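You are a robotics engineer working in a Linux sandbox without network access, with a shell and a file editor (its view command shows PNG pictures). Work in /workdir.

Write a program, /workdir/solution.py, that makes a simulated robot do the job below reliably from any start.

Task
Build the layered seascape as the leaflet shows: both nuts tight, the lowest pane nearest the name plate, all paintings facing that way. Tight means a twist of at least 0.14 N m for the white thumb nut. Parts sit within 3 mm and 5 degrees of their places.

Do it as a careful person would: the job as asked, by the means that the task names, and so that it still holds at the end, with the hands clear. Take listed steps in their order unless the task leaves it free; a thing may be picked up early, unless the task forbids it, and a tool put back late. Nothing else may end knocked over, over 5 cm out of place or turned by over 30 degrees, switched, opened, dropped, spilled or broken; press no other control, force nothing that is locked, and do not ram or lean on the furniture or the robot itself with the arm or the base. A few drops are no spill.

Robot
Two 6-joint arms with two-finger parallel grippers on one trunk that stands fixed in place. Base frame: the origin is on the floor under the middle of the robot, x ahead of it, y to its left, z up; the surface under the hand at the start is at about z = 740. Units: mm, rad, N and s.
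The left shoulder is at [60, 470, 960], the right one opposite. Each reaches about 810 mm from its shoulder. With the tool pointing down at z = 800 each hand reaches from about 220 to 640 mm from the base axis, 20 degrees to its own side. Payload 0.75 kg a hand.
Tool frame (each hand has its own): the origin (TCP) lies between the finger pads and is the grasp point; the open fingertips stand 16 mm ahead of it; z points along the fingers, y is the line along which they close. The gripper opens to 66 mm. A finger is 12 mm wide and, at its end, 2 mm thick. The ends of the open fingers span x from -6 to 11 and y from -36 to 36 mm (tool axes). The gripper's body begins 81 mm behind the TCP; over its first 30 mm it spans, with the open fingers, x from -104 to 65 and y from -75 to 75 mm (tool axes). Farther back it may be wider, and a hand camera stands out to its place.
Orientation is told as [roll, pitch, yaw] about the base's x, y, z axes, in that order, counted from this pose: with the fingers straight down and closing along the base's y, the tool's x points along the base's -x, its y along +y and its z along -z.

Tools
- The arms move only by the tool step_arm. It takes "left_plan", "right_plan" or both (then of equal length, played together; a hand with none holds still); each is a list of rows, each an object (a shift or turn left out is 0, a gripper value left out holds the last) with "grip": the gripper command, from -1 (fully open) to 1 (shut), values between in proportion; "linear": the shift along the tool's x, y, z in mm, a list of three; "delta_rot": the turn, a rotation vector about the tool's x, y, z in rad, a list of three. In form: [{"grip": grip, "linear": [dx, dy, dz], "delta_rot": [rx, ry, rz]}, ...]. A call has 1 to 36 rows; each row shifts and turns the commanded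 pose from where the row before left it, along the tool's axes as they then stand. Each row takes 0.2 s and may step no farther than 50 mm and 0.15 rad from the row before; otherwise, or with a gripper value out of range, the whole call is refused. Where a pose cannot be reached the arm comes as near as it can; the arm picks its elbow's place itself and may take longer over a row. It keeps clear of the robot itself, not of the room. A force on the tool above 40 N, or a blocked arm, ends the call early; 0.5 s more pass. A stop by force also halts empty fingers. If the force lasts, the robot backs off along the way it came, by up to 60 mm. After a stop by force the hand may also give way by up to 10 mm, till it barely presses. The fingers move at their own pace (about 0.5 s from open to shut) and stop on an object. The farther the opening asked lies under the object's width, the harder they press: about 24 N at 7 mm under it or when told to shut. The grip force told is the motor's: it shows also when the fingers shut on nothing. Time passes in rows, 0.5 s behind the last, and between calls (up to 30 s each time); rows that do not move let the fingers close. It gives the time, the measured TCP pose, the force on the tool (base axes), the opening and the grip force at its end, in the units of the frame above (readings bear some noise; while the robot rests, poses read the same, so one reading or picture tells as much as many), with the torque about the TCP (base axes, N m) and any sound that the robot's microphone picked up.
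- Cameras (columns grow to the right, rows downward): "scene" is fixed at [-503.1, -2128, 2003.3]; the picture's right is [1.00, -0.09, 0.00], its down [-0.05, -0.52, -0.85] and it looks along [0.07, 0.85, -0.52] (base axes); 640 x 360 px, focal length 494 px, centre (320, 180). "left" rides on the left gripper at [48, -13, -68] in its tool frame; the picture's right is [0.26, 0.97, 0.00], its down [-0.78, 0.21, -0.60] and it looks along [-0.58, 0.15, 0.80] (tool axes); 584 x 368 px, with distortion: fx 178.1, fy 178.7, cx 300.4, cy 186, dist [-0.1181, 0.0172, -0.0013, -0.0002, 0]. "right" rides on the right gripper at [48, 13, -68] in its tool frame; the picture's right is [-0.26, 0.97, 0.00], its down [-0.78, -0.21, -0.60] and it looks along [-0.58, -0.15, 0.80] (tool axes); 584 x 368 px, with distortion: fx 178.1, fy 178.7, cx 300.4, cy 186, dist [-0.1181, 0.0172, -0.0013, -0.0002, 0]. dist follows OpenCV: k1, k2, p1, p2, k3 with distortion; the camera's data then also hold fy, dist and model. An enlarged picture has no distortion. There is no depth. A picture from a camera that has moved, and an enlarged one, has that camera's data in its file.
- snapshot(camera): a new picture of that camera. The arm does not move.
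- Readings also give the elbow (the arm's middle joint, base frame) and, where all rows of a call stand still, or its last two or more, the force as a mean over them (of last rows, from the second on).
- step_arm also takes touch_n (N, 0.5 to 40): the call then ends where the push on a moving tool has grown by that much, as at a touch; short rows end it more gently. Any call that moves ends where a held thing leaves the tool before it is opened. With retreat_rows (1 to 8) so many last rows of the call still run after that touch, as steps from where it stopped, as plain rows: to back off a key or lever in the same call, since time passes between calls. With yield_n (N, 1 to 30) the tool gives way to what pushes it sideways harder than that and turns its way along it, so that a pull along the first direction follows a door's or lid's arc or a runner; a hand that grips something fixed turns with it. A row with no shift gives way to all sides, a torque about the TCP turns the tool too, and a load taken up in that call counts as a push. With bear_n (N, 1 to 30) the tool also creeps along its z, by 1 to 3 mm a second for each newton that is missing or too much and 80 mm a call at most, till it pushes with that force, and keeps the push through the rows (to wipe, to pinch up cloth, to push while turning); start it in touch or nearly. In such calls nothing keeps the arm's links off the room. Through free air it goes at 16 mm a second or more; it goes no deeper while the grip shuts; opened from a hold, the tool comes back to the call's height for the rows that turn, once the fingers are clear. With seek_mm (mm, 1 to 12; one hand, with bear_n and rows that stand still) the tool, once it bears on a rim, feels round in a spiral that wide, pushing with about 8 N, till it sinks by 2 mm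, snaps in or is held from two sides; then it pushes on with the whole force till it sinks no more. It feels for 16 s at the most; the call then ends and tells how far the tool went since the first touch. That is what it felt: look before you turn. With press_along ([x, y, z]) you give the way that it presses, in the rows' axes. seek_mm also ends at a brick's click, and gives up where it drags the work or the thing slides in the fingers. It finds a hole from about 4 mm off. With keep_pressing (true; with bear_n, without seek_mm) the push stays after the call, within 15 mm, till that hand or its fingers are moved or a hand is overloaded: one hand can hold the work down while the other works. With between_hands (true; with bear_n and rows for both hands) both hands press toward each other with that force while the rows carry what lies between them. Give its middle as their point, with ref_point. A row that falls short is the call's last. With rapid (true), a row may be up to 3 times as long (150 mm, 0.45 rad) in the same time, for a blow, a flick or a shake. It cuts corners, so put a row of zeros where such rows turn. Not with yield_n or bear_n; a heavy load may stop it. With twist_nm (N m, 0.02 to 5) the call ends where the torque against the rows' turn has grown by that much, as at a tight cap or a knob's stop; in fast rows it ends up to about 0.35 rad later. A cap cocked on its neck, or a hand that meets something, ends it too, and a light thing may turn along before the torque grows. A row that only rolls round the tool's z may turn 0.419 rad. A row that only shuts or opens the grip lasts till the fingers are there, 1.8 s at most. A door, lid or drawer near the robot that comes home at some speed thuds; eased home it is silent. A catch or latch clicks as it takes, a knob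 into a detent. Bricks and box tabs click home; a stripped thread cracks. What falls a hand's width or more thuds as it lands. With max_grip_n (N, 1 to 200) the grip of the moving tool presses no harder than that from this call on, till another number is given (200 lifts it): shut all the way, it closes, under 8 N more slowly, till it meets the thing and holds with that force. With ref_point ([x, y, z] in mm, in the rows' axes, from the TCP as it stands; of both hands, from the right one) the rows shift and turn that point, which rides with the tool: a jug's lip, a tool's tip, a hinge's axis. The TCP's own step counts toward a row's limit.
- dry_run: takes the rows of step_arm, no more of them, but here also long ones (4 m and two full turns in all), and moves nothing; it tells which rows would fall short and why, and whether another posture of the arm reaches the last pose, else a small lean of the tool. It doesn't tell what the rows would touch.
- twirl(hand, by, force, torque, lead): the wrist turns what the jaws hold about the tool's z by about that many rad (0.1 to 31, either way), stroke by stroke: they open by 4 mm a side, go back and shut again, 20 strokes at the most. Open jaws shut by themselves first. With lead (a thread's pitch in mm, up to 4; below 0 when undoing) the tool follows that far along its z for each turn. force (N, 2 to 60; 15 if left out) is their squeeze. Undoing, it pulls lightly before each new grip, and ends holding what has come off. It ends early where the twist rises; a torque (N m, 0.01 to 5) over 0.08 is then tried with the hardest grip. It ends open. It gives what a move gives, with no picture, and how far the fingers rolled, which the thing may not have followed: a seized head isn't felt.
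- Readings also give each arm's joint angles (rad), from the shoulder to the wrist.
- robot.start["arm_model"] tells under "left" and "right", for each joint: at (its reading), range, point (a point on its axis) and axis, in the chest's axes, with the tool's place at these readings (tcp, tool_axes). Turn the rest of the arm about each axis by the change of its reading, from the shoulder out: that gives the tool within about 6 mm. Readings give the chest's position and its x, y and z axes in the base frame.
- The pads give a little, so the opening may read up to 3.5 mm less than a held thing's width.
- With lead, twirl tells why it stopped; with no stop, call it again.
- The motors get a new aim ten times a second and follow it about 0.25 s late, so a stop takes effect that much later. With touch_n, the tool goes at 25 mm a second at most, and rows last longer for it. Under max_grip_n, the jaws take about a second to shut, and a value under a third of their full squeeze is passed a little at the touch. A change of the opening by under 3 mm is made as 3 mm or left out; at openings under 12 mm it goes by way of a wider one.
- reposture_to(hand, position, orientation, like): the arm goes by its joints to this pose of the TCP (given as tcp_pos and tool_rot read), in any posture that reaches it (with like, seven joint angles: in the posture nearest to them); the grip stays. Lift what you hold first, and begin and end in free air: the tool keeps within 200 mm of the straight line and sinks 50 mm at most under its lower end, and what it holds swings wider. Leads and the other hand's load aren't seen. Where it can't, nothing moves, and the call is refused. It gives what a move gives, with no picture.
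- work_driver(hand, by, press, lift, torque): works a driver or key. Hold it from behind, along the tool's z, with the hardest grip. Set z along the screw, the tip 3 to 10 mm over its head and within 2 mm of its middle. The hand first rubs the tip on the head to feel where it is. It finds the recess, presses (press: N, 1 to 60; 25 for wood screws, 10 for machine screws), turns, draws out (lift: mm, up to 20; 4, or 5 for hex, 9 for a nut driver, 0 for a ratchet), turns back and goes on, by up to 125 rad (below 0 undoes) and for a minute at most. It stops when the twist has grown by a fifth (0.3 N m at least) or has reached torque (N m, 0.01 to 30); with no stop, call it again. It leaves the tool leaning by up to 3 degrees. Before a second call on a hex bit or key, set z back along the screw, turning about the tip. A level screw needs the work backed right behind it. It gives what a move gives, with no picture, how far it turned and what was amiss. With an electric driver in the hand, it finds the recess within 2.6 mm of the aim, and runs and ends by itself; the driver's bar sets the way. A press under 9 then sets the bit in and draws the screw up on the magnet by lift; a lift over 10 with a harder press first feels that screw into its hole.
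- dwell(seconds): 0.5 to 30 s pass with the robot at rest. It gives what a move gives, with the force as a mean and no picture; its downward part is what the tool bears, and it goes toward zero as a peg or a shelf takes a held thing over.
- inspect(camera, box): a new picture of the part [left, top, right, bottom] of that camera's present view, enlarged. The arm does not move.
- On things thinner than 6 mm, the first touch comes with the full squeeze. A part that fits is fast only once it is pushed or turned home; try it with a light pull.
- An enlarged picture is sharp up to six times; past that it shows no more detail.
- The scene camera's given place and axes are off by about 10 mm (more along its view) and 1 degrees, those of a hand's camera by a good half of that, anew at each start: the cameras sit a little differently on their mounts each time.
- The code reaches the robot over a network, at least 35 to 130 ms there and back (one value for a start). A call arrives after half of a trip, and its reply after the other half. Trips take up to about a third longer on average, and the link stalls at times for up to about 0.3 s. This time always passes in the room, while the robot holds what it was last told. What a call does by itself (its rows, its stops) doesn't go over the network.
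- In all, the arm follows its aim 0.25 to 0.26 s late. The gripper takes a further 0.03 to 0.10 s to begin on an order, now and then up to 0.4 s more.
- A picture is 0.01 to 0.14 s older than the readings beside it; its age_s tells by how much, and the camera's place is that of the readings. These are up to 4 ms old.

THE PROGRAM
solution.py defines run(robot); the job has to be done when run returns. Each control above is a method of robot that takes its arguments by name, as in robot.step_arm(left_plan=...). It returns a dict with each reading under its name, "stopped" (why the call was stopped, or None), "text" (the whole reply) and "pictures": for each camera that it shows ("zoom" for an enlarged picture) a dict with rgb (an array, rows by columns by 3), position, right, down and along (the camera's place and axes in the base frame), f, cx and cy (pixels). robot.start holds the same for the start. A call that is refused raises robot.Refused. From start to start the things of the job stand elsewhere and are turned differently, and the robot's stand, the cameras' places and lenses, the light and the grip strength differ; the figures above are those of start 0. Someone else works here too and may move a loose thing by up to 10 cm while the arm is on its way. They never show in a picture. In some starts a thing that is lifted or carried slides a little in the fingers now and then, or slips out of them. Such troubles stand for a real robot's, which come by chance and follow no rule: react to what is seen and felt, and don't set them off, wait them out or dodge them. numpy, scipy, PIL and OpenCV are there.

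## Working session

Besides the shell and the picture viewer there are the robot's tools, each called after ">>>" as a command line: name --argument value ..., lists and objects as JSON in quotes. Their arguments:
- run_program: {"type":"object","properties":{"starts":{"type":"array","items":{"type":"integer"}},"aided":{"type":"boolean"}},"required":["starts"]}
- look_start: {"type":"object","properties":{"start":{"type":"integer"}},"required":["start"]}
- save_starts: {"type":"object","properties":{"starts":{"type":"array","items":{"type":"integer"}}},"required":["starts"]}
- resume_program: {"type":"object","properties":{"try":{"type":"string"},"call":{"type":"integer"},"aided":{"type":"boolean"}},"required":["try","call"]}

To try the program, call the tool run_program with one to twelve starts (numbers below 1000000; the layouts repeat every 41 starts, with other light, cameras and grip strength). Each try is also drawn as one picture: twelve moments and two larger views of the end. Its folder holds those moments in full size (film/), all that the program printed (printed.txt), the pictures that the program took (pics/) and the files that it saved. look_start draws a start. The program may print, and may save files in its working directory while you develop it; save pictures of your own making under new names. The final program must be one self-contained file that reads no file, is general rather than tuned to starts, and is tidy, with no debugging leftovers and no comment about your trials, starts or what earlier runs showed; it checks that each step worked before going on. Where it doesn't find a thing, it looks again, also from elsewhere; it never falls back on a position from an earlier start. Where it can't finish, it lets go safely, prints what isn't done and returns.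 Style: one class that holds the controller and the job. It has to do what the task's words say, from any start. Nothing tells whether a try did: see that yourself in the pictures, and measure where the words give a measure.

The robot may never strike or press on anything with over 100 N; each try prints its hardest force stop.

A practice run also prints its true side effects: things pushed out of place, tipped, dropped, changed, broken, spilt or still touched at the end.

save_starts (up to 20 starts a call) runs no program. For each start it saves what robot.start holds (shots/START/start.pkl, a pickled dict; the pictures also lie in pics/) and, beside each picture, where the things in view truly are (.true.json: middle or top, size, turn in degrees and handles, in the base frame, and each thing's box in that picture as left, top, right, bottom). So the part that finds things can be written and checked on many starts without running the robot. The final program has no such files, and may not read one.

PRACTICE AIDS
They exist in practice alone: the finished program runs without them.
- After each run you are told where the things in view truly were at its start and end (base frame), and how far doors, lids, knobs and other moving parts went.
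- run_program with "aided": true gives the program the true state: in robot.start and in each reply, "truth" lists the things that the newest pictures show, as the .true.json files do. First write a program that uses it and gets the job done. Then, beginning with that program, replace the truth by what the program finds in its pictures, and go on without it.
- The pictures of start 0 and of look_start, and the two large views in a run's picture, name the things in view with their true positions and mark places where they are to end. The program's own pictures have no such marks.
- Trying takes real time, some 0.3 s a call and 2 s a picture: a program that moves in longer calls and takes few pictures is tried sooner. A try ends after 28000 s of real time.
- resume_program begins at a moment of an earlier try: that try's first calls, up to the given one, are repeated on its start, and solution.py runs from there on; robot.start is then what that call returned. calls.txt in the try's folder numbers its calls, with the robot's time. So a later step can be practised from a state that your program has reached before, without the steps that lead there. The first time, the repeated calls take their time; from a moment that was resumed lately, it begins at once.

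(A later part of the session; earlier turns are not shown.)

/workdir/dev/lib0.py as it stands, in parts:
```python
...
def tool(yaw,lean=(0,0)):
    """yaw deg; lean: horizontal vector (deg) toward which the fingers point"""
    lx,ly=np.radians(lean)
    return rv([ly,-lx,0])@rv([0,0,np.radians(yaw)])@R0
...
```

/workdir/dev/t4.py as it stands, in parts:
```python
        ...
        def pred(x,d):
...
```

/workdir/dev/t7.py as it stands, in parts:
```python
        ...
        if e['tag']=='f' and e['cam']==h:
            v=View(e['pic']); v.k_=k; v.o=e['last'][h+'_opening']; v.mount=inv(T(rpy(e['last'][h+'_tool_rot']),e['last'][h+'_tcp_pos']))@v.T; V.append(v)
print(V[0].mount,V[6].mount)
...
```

```bash
mkdir -p /workdir/src && cd /workdir/src && cat > a_geom.py <<'E'
"""Builds the layered seascape: light bar, rails, thumb nuts, then the panes.

The hand cameras fit edge models of the parts. One Kalman filter holds the
errors of both arms and the poses of all parts, so that every picture also
calibrates the arm that took it. Units are mm and rad; poses are 4 x 4
matrices, and the geometry helpers work on stacks of them.
"""
import itertools
from types import SimpleNamespace as Record

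import cv2
import numpy as np
from numpy import degrees, pi, radians
from numpy.linalg import inv, norm
from scipy.spatial import ConvexHull
from scipy.spatial.transform import Rotation

X, Y, Z = np.eye(3)
SIDE = {"left": 1, "right": -1}
OTHER = {"left": "right", "right": "left"}
DOWN = np.diag([-1.0, 1, -1, 1])            # the tool at roll = pitch = yaw = 0
FLOOR = 750.0                               # top of the felt board


# ---------------------------------------------------------------- geometry

def pose(turn=(0, 0, 0), shift=(0, 0, 0)):
    """The pose with this rotation vector and this position."""
    turn, shift = np.broadcast_arrays(np.asarray(turn, float), np.asarray(shift, float))
    M = np.zeros(turn.shape[:-1] + (4, 4))
    M[..., :3, :3] = Rotation.from_rotvec(turn.reshape(-1, 3).copy()).as_matrix().reshape(turn.shape + (3,))
    M[..., :3, 3], M[..., 3, 3] = shift, 1
    return M


def spin(axis, angle):
    return pose(np.multiply.outer(angle, axis))


def move(shift):
    return pose(shift=shift)


def twist(M):
    """Rotation vector and position of a pose, as six numbers."""
    turn = Rotation.from_matrix(M[..., :3, :3].reshape(-1, 3, 3)).as_rotvec()
    return np.concatenate([turn.reshape(M.shape[:-2] + (3,)), M[..., :3, 3]], -1)


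def untwist(t):
    return pose(t[..., :3], t[..., 3:])


def carry(M, points):
    """Points moved by a pose."""
    return np.asarray(points, float) @ np.swapaxes(M[..., :3, :3], -1, -2) + (
        M[..., None, :3, 3] if np.ndim(points) > 1 else M[..., :3, 3])


def yaw_of(M):
    return np.arctan2(M[..., 1, 0], M[..., 0, 0])


def wrap(angle):
    return (angle + pi) % (2 * pi) - pi


def flat(x, y, yaw, z=FLOOR):
    """The pose of a thing that stands upright."""
    return pose(np.multiply.outer(yaw, Z), np.stack(np.broadcast_arrays(x, y, z), -1))


def reading_pose(reply, hand):
    turn = Rotation.from_euler("xyz", reply[hand + "_tool_rot"]).as_rotvec()
    return pose(turn, reply[hand + "_tcp_pos"]) @ DOWN


# ---------------------------------------------------------------- the arms

JOINT_LOW = np.array([-2.0, -1.7, 0.2, -3.0, 0.3, -3.02])
JOINT_HIGH = np.array([2.6, 1.2, 2.9, 3.0, 2.17, 3.02])
UPPER_ARM = np.array([59.55, 0, 300])


def shoulder(hand):
    return np.array([60.0, 470 * SIDE[hand], 960])


def links(hand, q):
    """The frames of the six joints, and last that of the tool."""
    axes = (-SIDE[hand] * Z, Y, Y) + (-SIDE[hand] * Z, Y, -SIDE[hand] * Z)
    steps = (shoulder(hand), 0 * Z, UPPER_ARM, 300 * Z, 0 * Z, 0 * Z)
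    frames = [np.eye(4)]
    for k, (axis, step) in enumerate(zip(axes, steps)):
        frames.append(frames[-1] @ pose(np.multiply.outer(q[..., k], axis), step))
    return frames[1:] + [frames[-1] @ move(200 * Z)], axes


def forward(hand, q):
    return links(hand, q)[0][-1]


def stretch(hand, M):
    """Distance from the shoulder to the wrist."""
    return norm(M[..., :3, 3] - 200 * M[..., :3, 2] - shoulder(hand), axis=-1)


def backward(hand, M):
    """Joint angles for a tool pose, elbow up."""
    wrist = M[..., :3, 3] - 200 * M[..., :3, 2] - shoulder(hand)
    upper, crook = norm(UPPER_ARM), np.arctan2(UPPER_ARM[0], UPPER_ARM[2])
    bend = np.arccos(np.clip((norm(wrist, axis=-1) ** 2 - upper ** 2 - 9e4) / (600 * upper), -1, 1))
    bearing = np.arctan2(wrist[..., 1], wrist[..., 0])
    slope = (np.arctan2(norm(wrist[..., :2], axis=-1), wrist[..., 2])
             - np.arctan2(300 * np.sin(bend), upper + 300 * np.cos(bend)))
    W = spin(Y, -slope - bend) @ spin(Z, -bearing) @ M
    side = SIDE[hand]
    return np.stack([-side * bearing, slope - crook, bend + crook,
                     -side * np.arctan2(W[..., 1, 2], W[..., 0, 2]),
                     np.arccos(np.clip(W[..., 2, 2], -1, 1)),
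                     -side * np.arctan2(W[..., 2, 1], -W[..., 2, 0])], -1)


def torques(hand, q, at, force):
    """Torque (N m) about each joint of a force that acts at a point of the tool."""
    frames, axes = links(hand, q)
    point = carry(frames[-1], at)
    return np.stack([((F[..., :3, :3] @ axis) * np.cross(point - F[..., :3, 3], force)).sum(-1) / 1000
                     for F, axis in zip(frames, axes)], -1)


def weight_torques(hand, q):
    """Torque (N m) of the arm's own weight about each joint."""
    frames, axes = links(hand, q)
    masses = ((1, 0.8, UPPER_ARM * 0.6), (2, 0.7, 170 * Z), (5, 0.9, 90 * Z))
    total = np.zeros(np.shape(q))
    for link, mass, centre in masses:
        point = carry(frames[link], centre)
        for k in range(1, min(link, 4) + 1):
            lever = np.cross(point - frames[k][..., :3, 3], -9.8e-3 * mass * Z)
            total[..., k] += ((frames[k][..., :3, :3] @ axes[k]) * lever).sum(-1)
    return total
E
cat > ../dev/u1.py <<'E'
import sys,pickle; exec(open('/workdir/src/a_geom.py').read())
np.set_printoptions(suppress=True,linewidth=170,precision=2)
for st in (0,19):
  D=pickle.load(open(f'/workdir/runs/010_start{st}/log.pkl','rb'))
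  for h in SIDE:
    qc=np.array([d[0][h] for d in D]); M=np.array([reading_pose(d[1],h) for d in D]); q=backward(h,M)
    qr=np.array([d[1][h+'_joint angles'] for d in D])[:,[0,1,3,4,5,6]]
    F=np.array([d[1][h+'_wrist_force'] for d in D]); Mo=np.array([d[1][h+'_moment'] for d in D])
    fr,ax=links(h,q); tau=torques(h,q,0*Z,F)+np.stack([((f[:,:3,:3]@a)*Mo).sum(1) for f,a in zip(fr,ax)],1)
    g=weight_torques(h,q); lag=(qc-q)*1000; dq=np.diff(qc,axis=0,prepend=qc[:1]); 
    print(st,h,'ik-read',((q-qr)*1000).std(0))
    for j in range(6):
        A=np.c_[tau[:,j],g[:,j],np.ones(len(q))]; ok=np.abs(lag[:,j])<70
        c=np.linalg.lstsq(A[ok],lag[ok,j],rcond=None)[0]
        mv=np.abs(np.diff(q[:,j],prepend=q[0,j]))>.002; mv&=ok&(np.abs(dq[:,j])>1e-4)&(np.abs(dq[:,j])<.15); s=np.sign(dq[:,j])
        B=np.c_[np.ones(len(q)),g[:,j],s,s*np.abs(g[:,j])]; b=np.linalg.lstsq(B[mv],lag[mv,j],rcond=None)[0]
        big=mv&(np.abs(dq[:,j])>.025)
        print('  J',j,'lag~tau,g,1',c,'res',(lag[ok,j]-A[ok]@c).std().round(2),'| lag~1,g,s,s|g|',b,'res',(lag[mv,j]-B[mv]@b).std().round(2),'g',g[:,j].min().round(1),g[:,j].max().round(1),'big',((lag[big,j]-B[big]@b)*s[big]).mean().round(1))
E
python3 ../dev/u1.py
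```

```text
0 left ik-read [0.8  0.81 1.05 1.23 1.2  1.16]
  J 0 lag~tau,g,1 [-1.69  0.   -0.16] res 2.3 | lag~1,g,s,s|g| [-0.1   0.    1.94  0.  ] res 1.92 g 0.0 0.0 big 0.6
  J 1 lag~tau,g,1 [ 8.74 -2.69 -9.  ] res 15.23 | lag~1,g,s,s|g| [ 0.52 -3.33  8.06  1.6 ] res 2.06 g 3.9 8.0 big 3.3
  J 2 lag~tau,g,1 [ -1.61   2.14 -14.5 ] res 3.37 | lag~1,g,s,s|g| [-13.33   1.78  14.58  -2.1 ] res 2.92 g 3.6 3.9 big 4.4
  J 3 lag~tau,g,1 [-5.95 -7.08  0.72] res 3.18 | lag~1,g,s,s|g| [ 0.78 -6.69  2.16 -0.26] res 2.46 g -0.3 0.1 big 2.1
  J 4 lag~tau,g,1 [-1.67 -5.44  0.1 ] res 3.11 | lag~1,g,s,s|g| [ 0.69 -9.71  4.16  6.74] res 3.13 g -0.1 0.2 big -0.2
  J 5 lag~tau,g,1 [-42.42   0.    -0.3 ] res 3.76 | lag~1,g,s,s|g| [-0.18  0.    2.28  0.  ] res 3.51 g 0.0 0.0 big 1.9
0 right ik-read [0.76 0.76 1.09 1.09 1.19 1.2 ]
  J 0 lag~tau,g,1 [-2.01  0.   -0.22] res 2.4 | lag~1,g,s,s|g| [-0.3   0.    2.31  0.  ] res 1.77 g 0.0 0.0 big 2.0
  J 1 lag~tau,g,1 [ 8.25 -2.84 -9.17] res 15.43 | lag~1,g,s,s|g| [ 0.71 -3.57  9.9   1.3 ] res 2.2 g 3.9 8.0 big 1.1
  J 2 lag~tau,g,1 [ -1.56   4.88 -23.67] res 3.54 | lag~1,g,s,s|g| [-36.5    8.31  26.74  -5.44] res 2.86 g 3.5 3.9 big 2.9
  J 3 lag~tau,g,1 [-6.   -9.27  0.47] res 3.47 | lag~1,g,s,s|g| [ 0.2  -7.42  3.04 -1.04] res 2.47 g -0.3 0.1 big 2.3
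  J 4 lag~tau,g,1 [-1.4  -1.58 -0.7 ] res 2.94 | lag~1,g,s,s|g| [ 0.08 -3.59  3.42  0.21] res 3.09 g -0.1 0.2 big 1.5
  J 5 lag~tau,g,1 [-40.28   0.     0.04] res 3.42 | lag~1,g,s,s|g| [-0.07  0.    2.06  0.  ] res 3.29 g 0.0 0.0 big 2.8
19 left ik-read [0.77 0.76 1.01 1.06 1.1  1.2 ]
  J 0 lag~tau,g,1 [-1.91  0.    0.01] res 2.15 | lag~1,g,s,s|g| [-0.21  0.    2.13  0.  ] res 1.39 g 0.0 0.0 big 0.6
  J 1 lag~tau,g,1 [12.01 -3.95 -3.22] res 13.62 | lag~1,g,s,s|g| [ 2.12 -3.67  7.85  1.41] res 1.96 g 3.9 8.0 big 3.9
  J 2 lag~tau,g,1 [ -1.72  12.32 -51.1 ] res 3.28 | lag~1,g,s,s|g| [-41.15   9.55  47.36 -11.05] res 3.01 g 3.6 3.9 big 6.2
  J 3 lag~tau,g,1 [ -7.05 -10.7    0.85] res 3.71 | lag~1,g,s,s|g| [  0.65 -10.55   2.55   3.13] res 2.66 g -0.3 0.0 big 3.3
  J 4 lag~tau,g,1 [ -1.53 -12.55  -0.23] res 3.11 | lag~1,g,s,s|g| [  0.54 -17.84   3.87   1.37] res 3.05 g -0.1 0.2 big -0.7
  J 5 lag~tau,g,1 [-28.97   0.    -0.3 ] res 3.25 | lag~1,g,s,s|g| [-0.53  0.    1.51  0.  ] res 3.02 g 0.0 0.0 big 1.3
19 right ik-read [0.76 0.91 1.07 1.09 1.16 1.25]
  J 0 lag~tau,g,1 [-1.24  0.    0.09] res 2.0 | lag~1,g,s,s|g| [0.01 0.   1.31 0.  ] res 1.48 g 0.0 0.0 big 0.9
  J 1 lag~tau,g,1 [11.52 -3.23 -7.65] res 14.87 | lag~1,g,s,s|g| [ 1.33 -3.51  8.    1.64] res 2.73 g 3.9 8.0 big 1.9
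  J 2 lag~tau,g,1 [ -1.66   3.91 -20.63] res 2.66 | lag~1,g,s,s|g| [-14.66   2.28  13.24  -1.71] res 2.68 g 3.6 3.9 big 2.3
  J 3 lag~tau,g,1 [ -5.22 -10.33   0.37] res 3.96 | lag~1,g,s,s|g| [ 0.41 -7.63  3.03  3.4 ] res 2.62 g -0.3 0.0 big 3.4
  J 4 lag~tau,g,1 [-1.75 -7.75 -0.34] res 3.07 | lag~1,g,s,s|g| [  0.49 -12.5    5.46  -3.6 ] res 2.87 g -0.1 0.2 big 1.8
  J 5 lag~tau,g,1 [-32.26   0.     0.03] res 3.45 | lag~1,g,s,s|g| [-0.4  0.   2.1  0. ] res 3.3 g 0.0 0.0 big 0.4
```

```bash
cd /workdir/dev && cat > u2.py <<'E'
import sys,pickle; exec(open('/workdir/src/a_geom.py').read())
np.set_printoptions(suppress=True,linewidth=170,precision=1)
D=pickle.load(open(f'/workdir/runs/010_start0/log.pkl','rb'))
R={}
for h in SIDE:
    qc=np.array([d[0][h] for d in D]); M=np.array([reading_pose(d[1],h) for d in D]); q=backward(h,M)
    F=np.array([d[1][h+'_wrist_force'] for d in D]); Mo=np.array([d[1][h+'_moment'] for d in D])
    fr,ax=links(h,q); tau=torques(h,q,0*Z,F)+np.stack([((f[:,:3,:3]@a)*Mo).sum(1) for f,a in zip(fr,ax)],1)
    lag=(qc-q)*1000
    if h=='left':
        for i in range(44): print(i,round(D[i][1]['t'],1),(q[i]-q[0])*1000,lag[i],np.round(tau[i],2).tolist())
print(D[5][1]['text'])
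E
python3 u2.py
```

```text
0 4.1 [0. 0. 0. 0. 0. 0.] [  3.5 -17.8   3.1   4.1   4.6   3.8] [-0.0, -1.41, -3.09, -0.08, -1.78, -0.06]
1 5.3 [ 7.5 -0.3 13.7 13.5 16.  19.3] [  1.9 -31.6   3.4   4.6   2.7  -1.5] [-0.49, -0.29, -4.04, -0.19, -2.82, -0.06]
2 6.4 [13.1 -8.4 31.5 26.8 28.4 29.8] [  2.4 -37.5  -0.4   5.3   4.2   2. ] [-0.51, 0.52, -4.23, -0.24, -3.3, -0.06]
3 7.6 [ 17.9 -23.8  47.9  45.6  39.9  41.4] [  3.6 -36.   -2.8   0.5   6.8   4.4] [-0.22, 0.73, -4.11, -0.05, -3.31, -0.03]
4 8.8 [ 25.3 -36.3  60.7  55.8  52.6  61. ] [  2.2 -37.5  -1.6   4.3   8.   -1.1] [-0.29, 0.39, -4.45, -0.07, -3.33, -0.04]
5 10.0 [ 26.7 -37.4  61.2  48.9  57.1  60.9] [ -2.9 -27.7 -10.9   2.4  -5.2  -9.8] [0.26, 2.55, 2.35, 0.11, 0.53, 0.06]
6 11.2 [ 21.2 -37.7  55.7  47.2  50.7  45.1] [ -1.2 -18.6 -14.1  -4.6  -7.6  -2.7] [0.12, 1.45, 3.3, 0.07, 1.88, 0.07]
7 12.4 [ 16.7 -36.2  40.2  36.6  44.4  32.6] [ -0.4 -11.4  -7.4  -2.8 -10.    1. ] [0.44, 0.69, 3.14, 0.2, 2.12, 0.08]
8 13.6 [ 16.3 -33.3  31.7  28.5  39.1  26.8] [ -3.8  -5.6  -7.6  -3.4 -13.5  -1.9] [0.48, 1.26, 5.08, 0.17, 3.08, 0.05]
9 14.8 [  9.8 -26.9  26.9  15.   20.9  19.3] [ -1.   -3.2 -11.6   1.4  -4.   -3.3] [0.02, 0.39, 3.5, 0.04, 2.41, 0.02]
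10 15.9 [  8.1 -18.3  17.4   9.1  14.3   8.4] [ -3.1  -3.1 -10.9  -1.5  -6.1  -1.1] [0.44, 1.2, 4.84, 0.19, 3.03, 0.07]
11 17.1 [  5.  -10.1   6.7   0.6   9.8  -0.5] [ -3.7  -2.5  -8.9  -1.8 -10.4  -0.9] [0.1, 0.93, 4.64, 0.04, 2.97, 0.03]
12 18.3 [  0.4  -0.3   2.3  -6.9  -2.8 -12.3] [ -2.9  -3.5 -13.2  -3.   -6.5   2.2] [0.03, 0.82, 4.68, 0.08, 3.12, 0.08]
13 19.4 [ -3.4   8.6  -7.9 -19.8  -7.8 -14.5] [ -2.9  -3.7 -11.8   1.2 -10.3  -4.5] [0.12, 0.94, 4.87, 0.15, 3.14, 0.08]
14 20.6 [ -7.2  18.  -17.7 -25.2 -19.7 -24.1] [ -2.8  -4.4 -10.7  -2.2  -7.1  -3.6] [0.57, 1.15, 5.12, 0.32, 3.0, 0.09]
15 21.8 [-10.4  25.8 -23.1 -37.  -33.  -34.4] [ -3.3  -3.4 -14.1   0.9  -2.6  -2. ] [0.19, 0.66, 3.62, 0.13, 2.42, 0.03]
16 22.9 [-13.1  36.  -33.4 -44.4 -37.4 -42.5] [ -4.5  -4.8 -12.6  -0.5  -7.   -2.6] [0.17, 0.87, 4.8, 0.19, 3.11, 0.07]
17 24.1 [-16.1  45.  -44.5 -54.9 -42.6 -43.8] [ -5.2  -5.1 -10.2   1.2 -10.5 -10.1] [0.02, 0.92, 4.85, 0.17, 3.16, 0.08]
18 25.2 [-20.3  49.9 -51.3 -62.4 -57.  -57.6] [ -4.7  -1.3 -12.1   0.   -4.9  -5. ] [0.17, 0.05, 2.38, 0.18, 1.82, 0.06]
19 26.4 [-26.8  58.9 -59.4 -65.2 -62.5 -69.9] [ -1.9  -1.5 -12.7  -6.   -8.1  -1.5] [-0.01, 0.83, 4.82, 0.19, 3.19, 0.07]
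20 27.6 [-30.3  67.9 -68.5 -74.7 -73.7 -82.1] [ -2.2  -1.7 -12.4  -5.2  -5.7   1.9] [0.2, 0.41, 3.33, 0.16, 2.33, 0.0]
21 28.8 [-29.7  68.  -68.9 -75.4 -72.6 -70.2] [  0.9 -10.6  -3.2   4.3   2.   -1.3] [-0.18, -1.01, -0.9, -0.1, -0.47, -0.03]
22 30.0 [-28.4  68.7 -64.  -60.7 -66.6 -72.7] [  3.4 -20.1   0.6  -1.7   4.7  10.1] [-0.26, -0.76, -2.61, -0.2, -1.69, -0.06]
23 31.2 [-24.9  69.  -56.8 -52.9 -56.9 -58.5] [  3.7 -29.1   2.1  -0.8   3.8   4.6] [-0.02, -0.61, -3.87, -0.13, -2.51, -0.03]
24 32.5 [-19.2  69.  -49.8 -47.3 -43.1 -46.5] [  1.7 -37.9   3.9   2.4  -1.2   1.4] [-0.3, 0.68, -2.12, -0.21, -1.87, -0.07]
25 33.6 [-15.4  62.7 -36.4 -39.4 -42.2 -38.1] [  1.6 -40.3  -0.8   3.3   6.6   1.6] [-0.31, 0.35, -4.58, -0.23, -3.4, -0.06]
26 34.8 [-10.9  53.7 -28.4 -30.6 -32.5 -23.4] [  0.9 -40.1  -0.    3.2   5.6  -4.3] [-0.59, 0.0, -4.91, -0.26, -3.44, -0.04]
27 36.0 [ -8.9  45.6 -20.1 -20.1 -25.  -24. ] [  2.6 -40.7   0.4   1.5   6.9   5.1] [-0.14, 0.41, -4.4, -0.15, -3.33, -0.07]
28 37.2 [ -4.6  36.  -10.2 -13.2 -15.7 -13.3] [  2.1 -39.9  -0.8   3.3   6.4   3.2] [-0.33, 0.1, -4.62, -0.16, -3.29, -0.03]
29 38.4 [-1.5 26.5 -2.2 -3.9 -8.9 -4.3] [  2.8 -39.1   0.1   2.7   8.2   2.8] [-0.51, 0.12, -4.64, -0.22, -3.37, -0.03]
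30 39.6 [ 1.3 19.8  3.4 11.9  9.5 -2.2] [  3.7 -41.2   3.1  -4.3  -1.4   9.6] [-0.34, 0.64, -3.28, -0.16, -2.7, -0.01]
31 40.9 [ 7.6  7.3 19.7 16.1  8.9 11.3] [  1.2 -37.4  -4.4   0.3   7.9   4.7] [-0.64, -0.1, -4.04, -0.26, -2.81, -0.06]
32 42.1 [12.4 -1.6 27.1 21.2 17.1 23.7] [  0.1 -37.2  -3.1   3.9   8.6   1.2] [-0.21, 0.25, -4.59, -0.11, -3.27, -0.08]
33 43.2 [ 13.5 -12.   36.1  31.3  25.9  30.9] [  2.8 -35.6  -3.2   2.6   8.5   2.7] [-0.31, -0.23, -4.95, -0.07, -3.4, -0.04]
34 44.4 [ 21.7 -17.2  37.8  38.   44.   45.1] [ -1.7 -39.1   3.7   4.6  -0.9  -2.7] [-0.04, 0.35, -3.61, 0.01, -2.81, -0.03]
35 45.6 [ 22.4 -25.1  49.9  46.7  47.8  49.5] [  1.3 -40.    0.5   4.6   4.1   1.6] [-0.12, 0.04, -4.68, -0.04, -3.2, -0.08]
36 46.8 [ 28.3 -36.8  60.3  54.6  56.9  63.9] [ -0.8 -37.1  -1.2   5.5   3.7  -4.1] [-0.62, 0.03, -4.52, -0.17, -3.1, -0.04]
37 47.9 [ 28.6 -37.6  61.5  54.6  56.5  64.3] [ -1.1 -36.2  -2.4   5.5   4.1  -4.4] [-0.67, -0.3, -4.57, -0.24, -3.01, -0.08]
38 49.1 [ 28.2 -37.4  60.8  56.3  58.4  63.3] [ -0.7 -36.4  -1.7   3.8   2.2  -3.5] [-0.33, 0.79, -3.41, -0.15, -2.81, -0.04]
39 50.2 [ 28.8 -39.4  63.5  57.   55.5  63.3] [ -1.3 -34.5  -4.4   3.1   5.1  -3.4] [0.03, 0.45, -3.54, 0.04, -2.78, -0.04]
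40 51.4 [-28.2  64.9 -61.8 -79.7 -73.1 -72.6] [ -4.3   1.2 -19.1  -0.2  -6.2  -7.6] [-0.0, 1.02, 4.78, 0.16, 3.1, 0.04]
41 52.6 [-28.9  66.7 -63.1 -81.8 -76.9 -74.3] [ -3.6  -0.6 -17.8   1.9  -2.5  -5.9] [0.33, 0.8, 4.21, 0.29, 2.74, 0.07]
42 53.7 [ 20.1 -30.4  50.3  54.9  60.1  50.7] [  7.4 -43.5   8.8   5.1   0.6   9.1] [-0.19, 0.2, -4.33, -0.06, -3.22, -0.07]
43 54.9 [ 20.5 -31.3  53.4  57.5  60.   50.1] [  7.  -42.5   5.6   2.6   0.7   9.7] [-0.04, 0.11, -4.35, 0.02, -3.2, -0.05]
t: 10.0
left_tcp_pos: [359.1, 166.6, 920.0]
left_tool_rot: [-0.148, -0.049, 0.073]
left_wrist_force: [-1.8, 0.8, -5.8]
left_moment: [-0.04, 0.04, 0.05]
left_opening: 66.0
left_grasp_force: 0.1
left_joint angles: [0.761, 0.222, 0.0, 1.77, 0.077, 1.011, 0.794]
left_elbow: [150.0, 384.9, 1240.0]
right_tcp_pos: [359.5, -166.6, 920.8]
right_tool_rot: [0.152, -0.052, -0.067]
right_wrist_force: [0.5, -0.9, -2.7]
right_moment: [-0.22, 0.18, 0.03]
right_opening: 66.0
right_grasp_force: 0.0
right_joint angles: [0.761, 0.218, 0.0, 1.773, 0.079, 1.005, 0.785]
right_elbow: [149.0, -384.8, 1240.0]
left joints allow a turn about the tool's z of: [3.84, -2.269]
right joints allow a turn about the tool's z of: [2.269, -3.84]
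chest position: [-0.0, 0.1, 960.0]
chest axes: [[1.0, 0.0, 0.0], [0.0, 1.0, 0.0], [0.0, 0.0, 1.0]]
```

```bash
cd /workdir/dev && cat > u3.py <<'E'
import sys,pickle; exec(open('/workdir/src/a_geom.py').read())
np.set_printoptions(suppress=True,linewidth=170,precision=2)
A=[]
for st in (0,19):
  D=pickle.load(open(f'/workdir/runs/010_start{st}/log.pkl','rb'))
  for h in SIDE:
    qc=np.array([d[0][h] for d in D]); M=np.array([reading_pose(d[1],h) for d in D]); q=backward(h,M)
    g=weight_torques(h,q); dq=np.diff(qc,axis=0,prepend=qc[:1]); s=np.sign(np.round(dq,5))
    i=np.arange(len(q))%44; ok=((i>=3)&(i<=4))|((i>=10)&(i<=20))|((i>=26)&(i<=36))
    lag=qc-q; pred=np.zeros_like(lag); out=[]
    for j in range(6):
        B=np.c_[g[:,j],s[:,j],s[:,j]*np.abs(g[:,j])] if j==1 else np.c_[g[:,j],s[:,j]]
        b=np.linalg.lstsq(B[ok],lag[ok,j],rcond=None)[0]; pred[:,j]=B@b; out.append(b*1000)
    print(st,h,*out)
    E=forward(h,qc-pred); e=np.c_[twist(M@inv(E))[:,:3]*1000,(M-E)[:,:3,3]]
    print('   res rot mrad/pos mm',e[ok].std(0),'autocorr',[(np.corrcoef(e[1:,k][ok[1:]&ok[:-1]],e[:-1,k][ok[1:]&ok[:-1]])[0,1]).round(2).item() for k in range(6)])
    print('   big',e[(i==40)|(i==42)].round(1).tolist())
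E
python3 u3.py
```

```text
0 left [0.   2.01] [-3.26  7.    1.75] [-1.96  6.45] [-8.21  2.26] [-0.04  5.45] [0.   2.36]
   res rot mrad/pos mm [2.08 2.72 2.   0.62 0.59 0.54] autocorr [0.09, -0.16, 0.07, 0.41, 0.32, 0.32]
   big [[1.3, 0.6, 1.8, -1.7, 0.4, 0.4], [2.7, -1.6, -2.7, 3.2, 0.7, 0.2], [-2.0, -1.3, -0.3, 0.7, -0.1, 1.5], [4.5, -1.1, -2.5, 0.5, 0.9, 1.4], [-1.8, 0.3, 5.0, 0.1, 1.3, 0.4], [0.6, -2.8, -1.5, 2.8, -1.1, 0.2]]
0 right [0.   2.29] [-3.49  8.58  1.5 ] [-1.47  6.15] [-7.25  3.11] [-7.37  3.66] [0.   1.85]
   res rot mrad/pos mm [2.42 3.16 2.15 0.66 0.56 0.61] autocorr [0.16, 0.08, 0.16, 0.27, 0.08, 0.24]
   big [[-0.5, 7.7, 2.2, -1.8, 1.0, -1.3], [2.2, -7.4, 0.1, 2.0, 1.1, -0.2], [-0.8, -0.2, -2.9, -0.1, 0.6, 0.0], [-1.3, -6.6, -0.4, 1.0, -1.7, 1.5], [-1.2, 3.0, -4.7, -3.8, -0.3, -0.3], [-0.8, 0.8, 0.3, 1.7, -1.1, 0.6]]
19 left [0.   2.19] [-3.37  7.5   1.4 ] [-1.43  5.85] [-15.53   3.02] [-17.98   4.04] [0.   1.36]
   res rot mrad/pos mm [2.22 2.67 2.12 0.58 0.48 0.51] autocorr [0.1, -0.02, 0.07, 0.3, 0.37, 0.48]
   big [[-3.8, 0.4, -0.5, -1.3, 0.2, 0.9], [-0.7, -2.1, -0.2, 1.9, -0.2, 0.7], [-5.8, 1.9, 4.6, -1.6, -0.2, 1.5], [0.2, -3.4, -3.2, 1.5, -0.9, 0.6], [2.3, 2.9, 5.1, -1.7, 0.4, -0.5], [4.1, -4.5, -2.4, 1.1, -0.1, -0.5]]
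19 right [0.   1.53] [-3.36  8.2   1.63] [-1.65  6.91] [-8.99  3.59] [-13.03   4.94] [0.  2.3]
   res rot mrad/pos mm [2.38 2.73 2.44 0.62 0.5  0.47] autocorr [0.06, -0.07, -0.06, 0.31, 0.33, 0.34]
   big [[2.9, 0.5, 2.2, -1.9, -0.5, 0.6], [0.8, -6.0, 0.6, 1.0, 0.6, 0.1], [1.0, 4.7, -1.8, -1.3, 0.1, 0.9], [0.6, -5.7, 3.6, 1.0, -0.4, 0.2], [1.4, 7.0, 1.6, -1.6, 0.0, 0.3], [-0.8, -3.3, 0.6, 0.7, -0.6, 0.2]]
```

```bash
cd /workdir && df -h . | tail -1; ls runs/008_start0/pics/*.png | wc -l; cat runs/007_start0/pics/009_left.json; echo; cat runs/007_start0/pics/010_zoom.json; echo; head -12 runs/007_start0/calls.txt | cut -c1-200; cat dev/t3.py
```

```text
/dev/vda        252G  1.8G   80G   3% /
79
{"position": [493.6, 157.8, 898.4], "right": [-0.2056, 0.9455, -0.2525], "down": [0.5294, 0.3245, 0.7839], "along": [0.8231, 0.0275, -0.5673], "f": 178.1, "cx": 300.4, "cy": 186.0, "fy": 178.7, "dist": [-0.1181, 0.0172, -0.0013, -0.0002, 0], "model": "radial", "age_s": 0.039}
{"position": [493.7, 157.8, 898.4], "right": [-0.2056, 0.9454, -0.2526], "down": [0.5293, 0.3246, 0.7839], "along": [0.8232, 0.0275, -0.5672], "f": 414.0, "cx": 152.0, "cy": 466.0, "age_s": 0.042}
1 2.0 s step_arm
2 3.0 s step_arm
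3 3.0 s snapshot
4 3.1 s inspect
5 3.1 s inspect
6 4.5 s step_arm
7 5.3 s step_arm
8 5.3 s snapshot
9 5.4 s inspect
10 5.5 s inspect
11 5.5 s inspect
12 5.6 s inspect
from v0 import *
S=base_shape(H=18,cl=75.5,cw=11.5,cd=8,px=66,py=71,pr=3,ph=14,sr=3,top=55.5)
out={}
for st,b in ((0,(535,30)),(19,(485,-20)),(30,(435,-20))):
    L=pickle.load(open(f'../runs/008_start{st}/log.pkl','rb')); B=flat(*b,0); D=[]; prev={}
    for e in L:
        if e['tag']=='f': continue
        v=View(e['pic']); mk=dark(v); h=e['cam']; best=None
        for c in [np.eye(4)]+prev.get(h,[])[-3:]:
            M,q,inf=fit(v,S,inv(v.T@c)@B,Rs=(14,10,8,6,4,3,2,2),mask=mk)
            if best is None or q>best[1]: best=(M,q,inf)
        M,q,inf=best; E=B@inv(M); c=inv(v.T)@E
        if q>.65: prev.setdefault(h,[]).append(c)
        Rt=rpy(e['last'][h+'_tool_rot'])
        if st==0 or e['tag']=='b': print(st,e['n'],h[0],e['tag'],round(q,2),np.round(E[:3,3]-v.T[:3,3],1),np.round(np.degrees(lg(E[:3,:3]@v.T[:3,:3].T)),1),np.round(e['last'][h+'_joint angles'],2)[[0,1,3,4,5,6]]) if st==0 else None
        D.append(dict(h=h,q=np.array(e['last'][h+'_joint angles']),read=v.T,true=E,score=q,H=inf[-1],M=M,B=B,tag=e['tag'],tcp=T(Rt,e['last'][h+'_tcp_pos']),force=e['last'][h+'_wrist_force'],mom=e['last'][h+'_moment']))
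    out[st]=D
pickle.dump(out,open('cams008.pkl','wb'))
```

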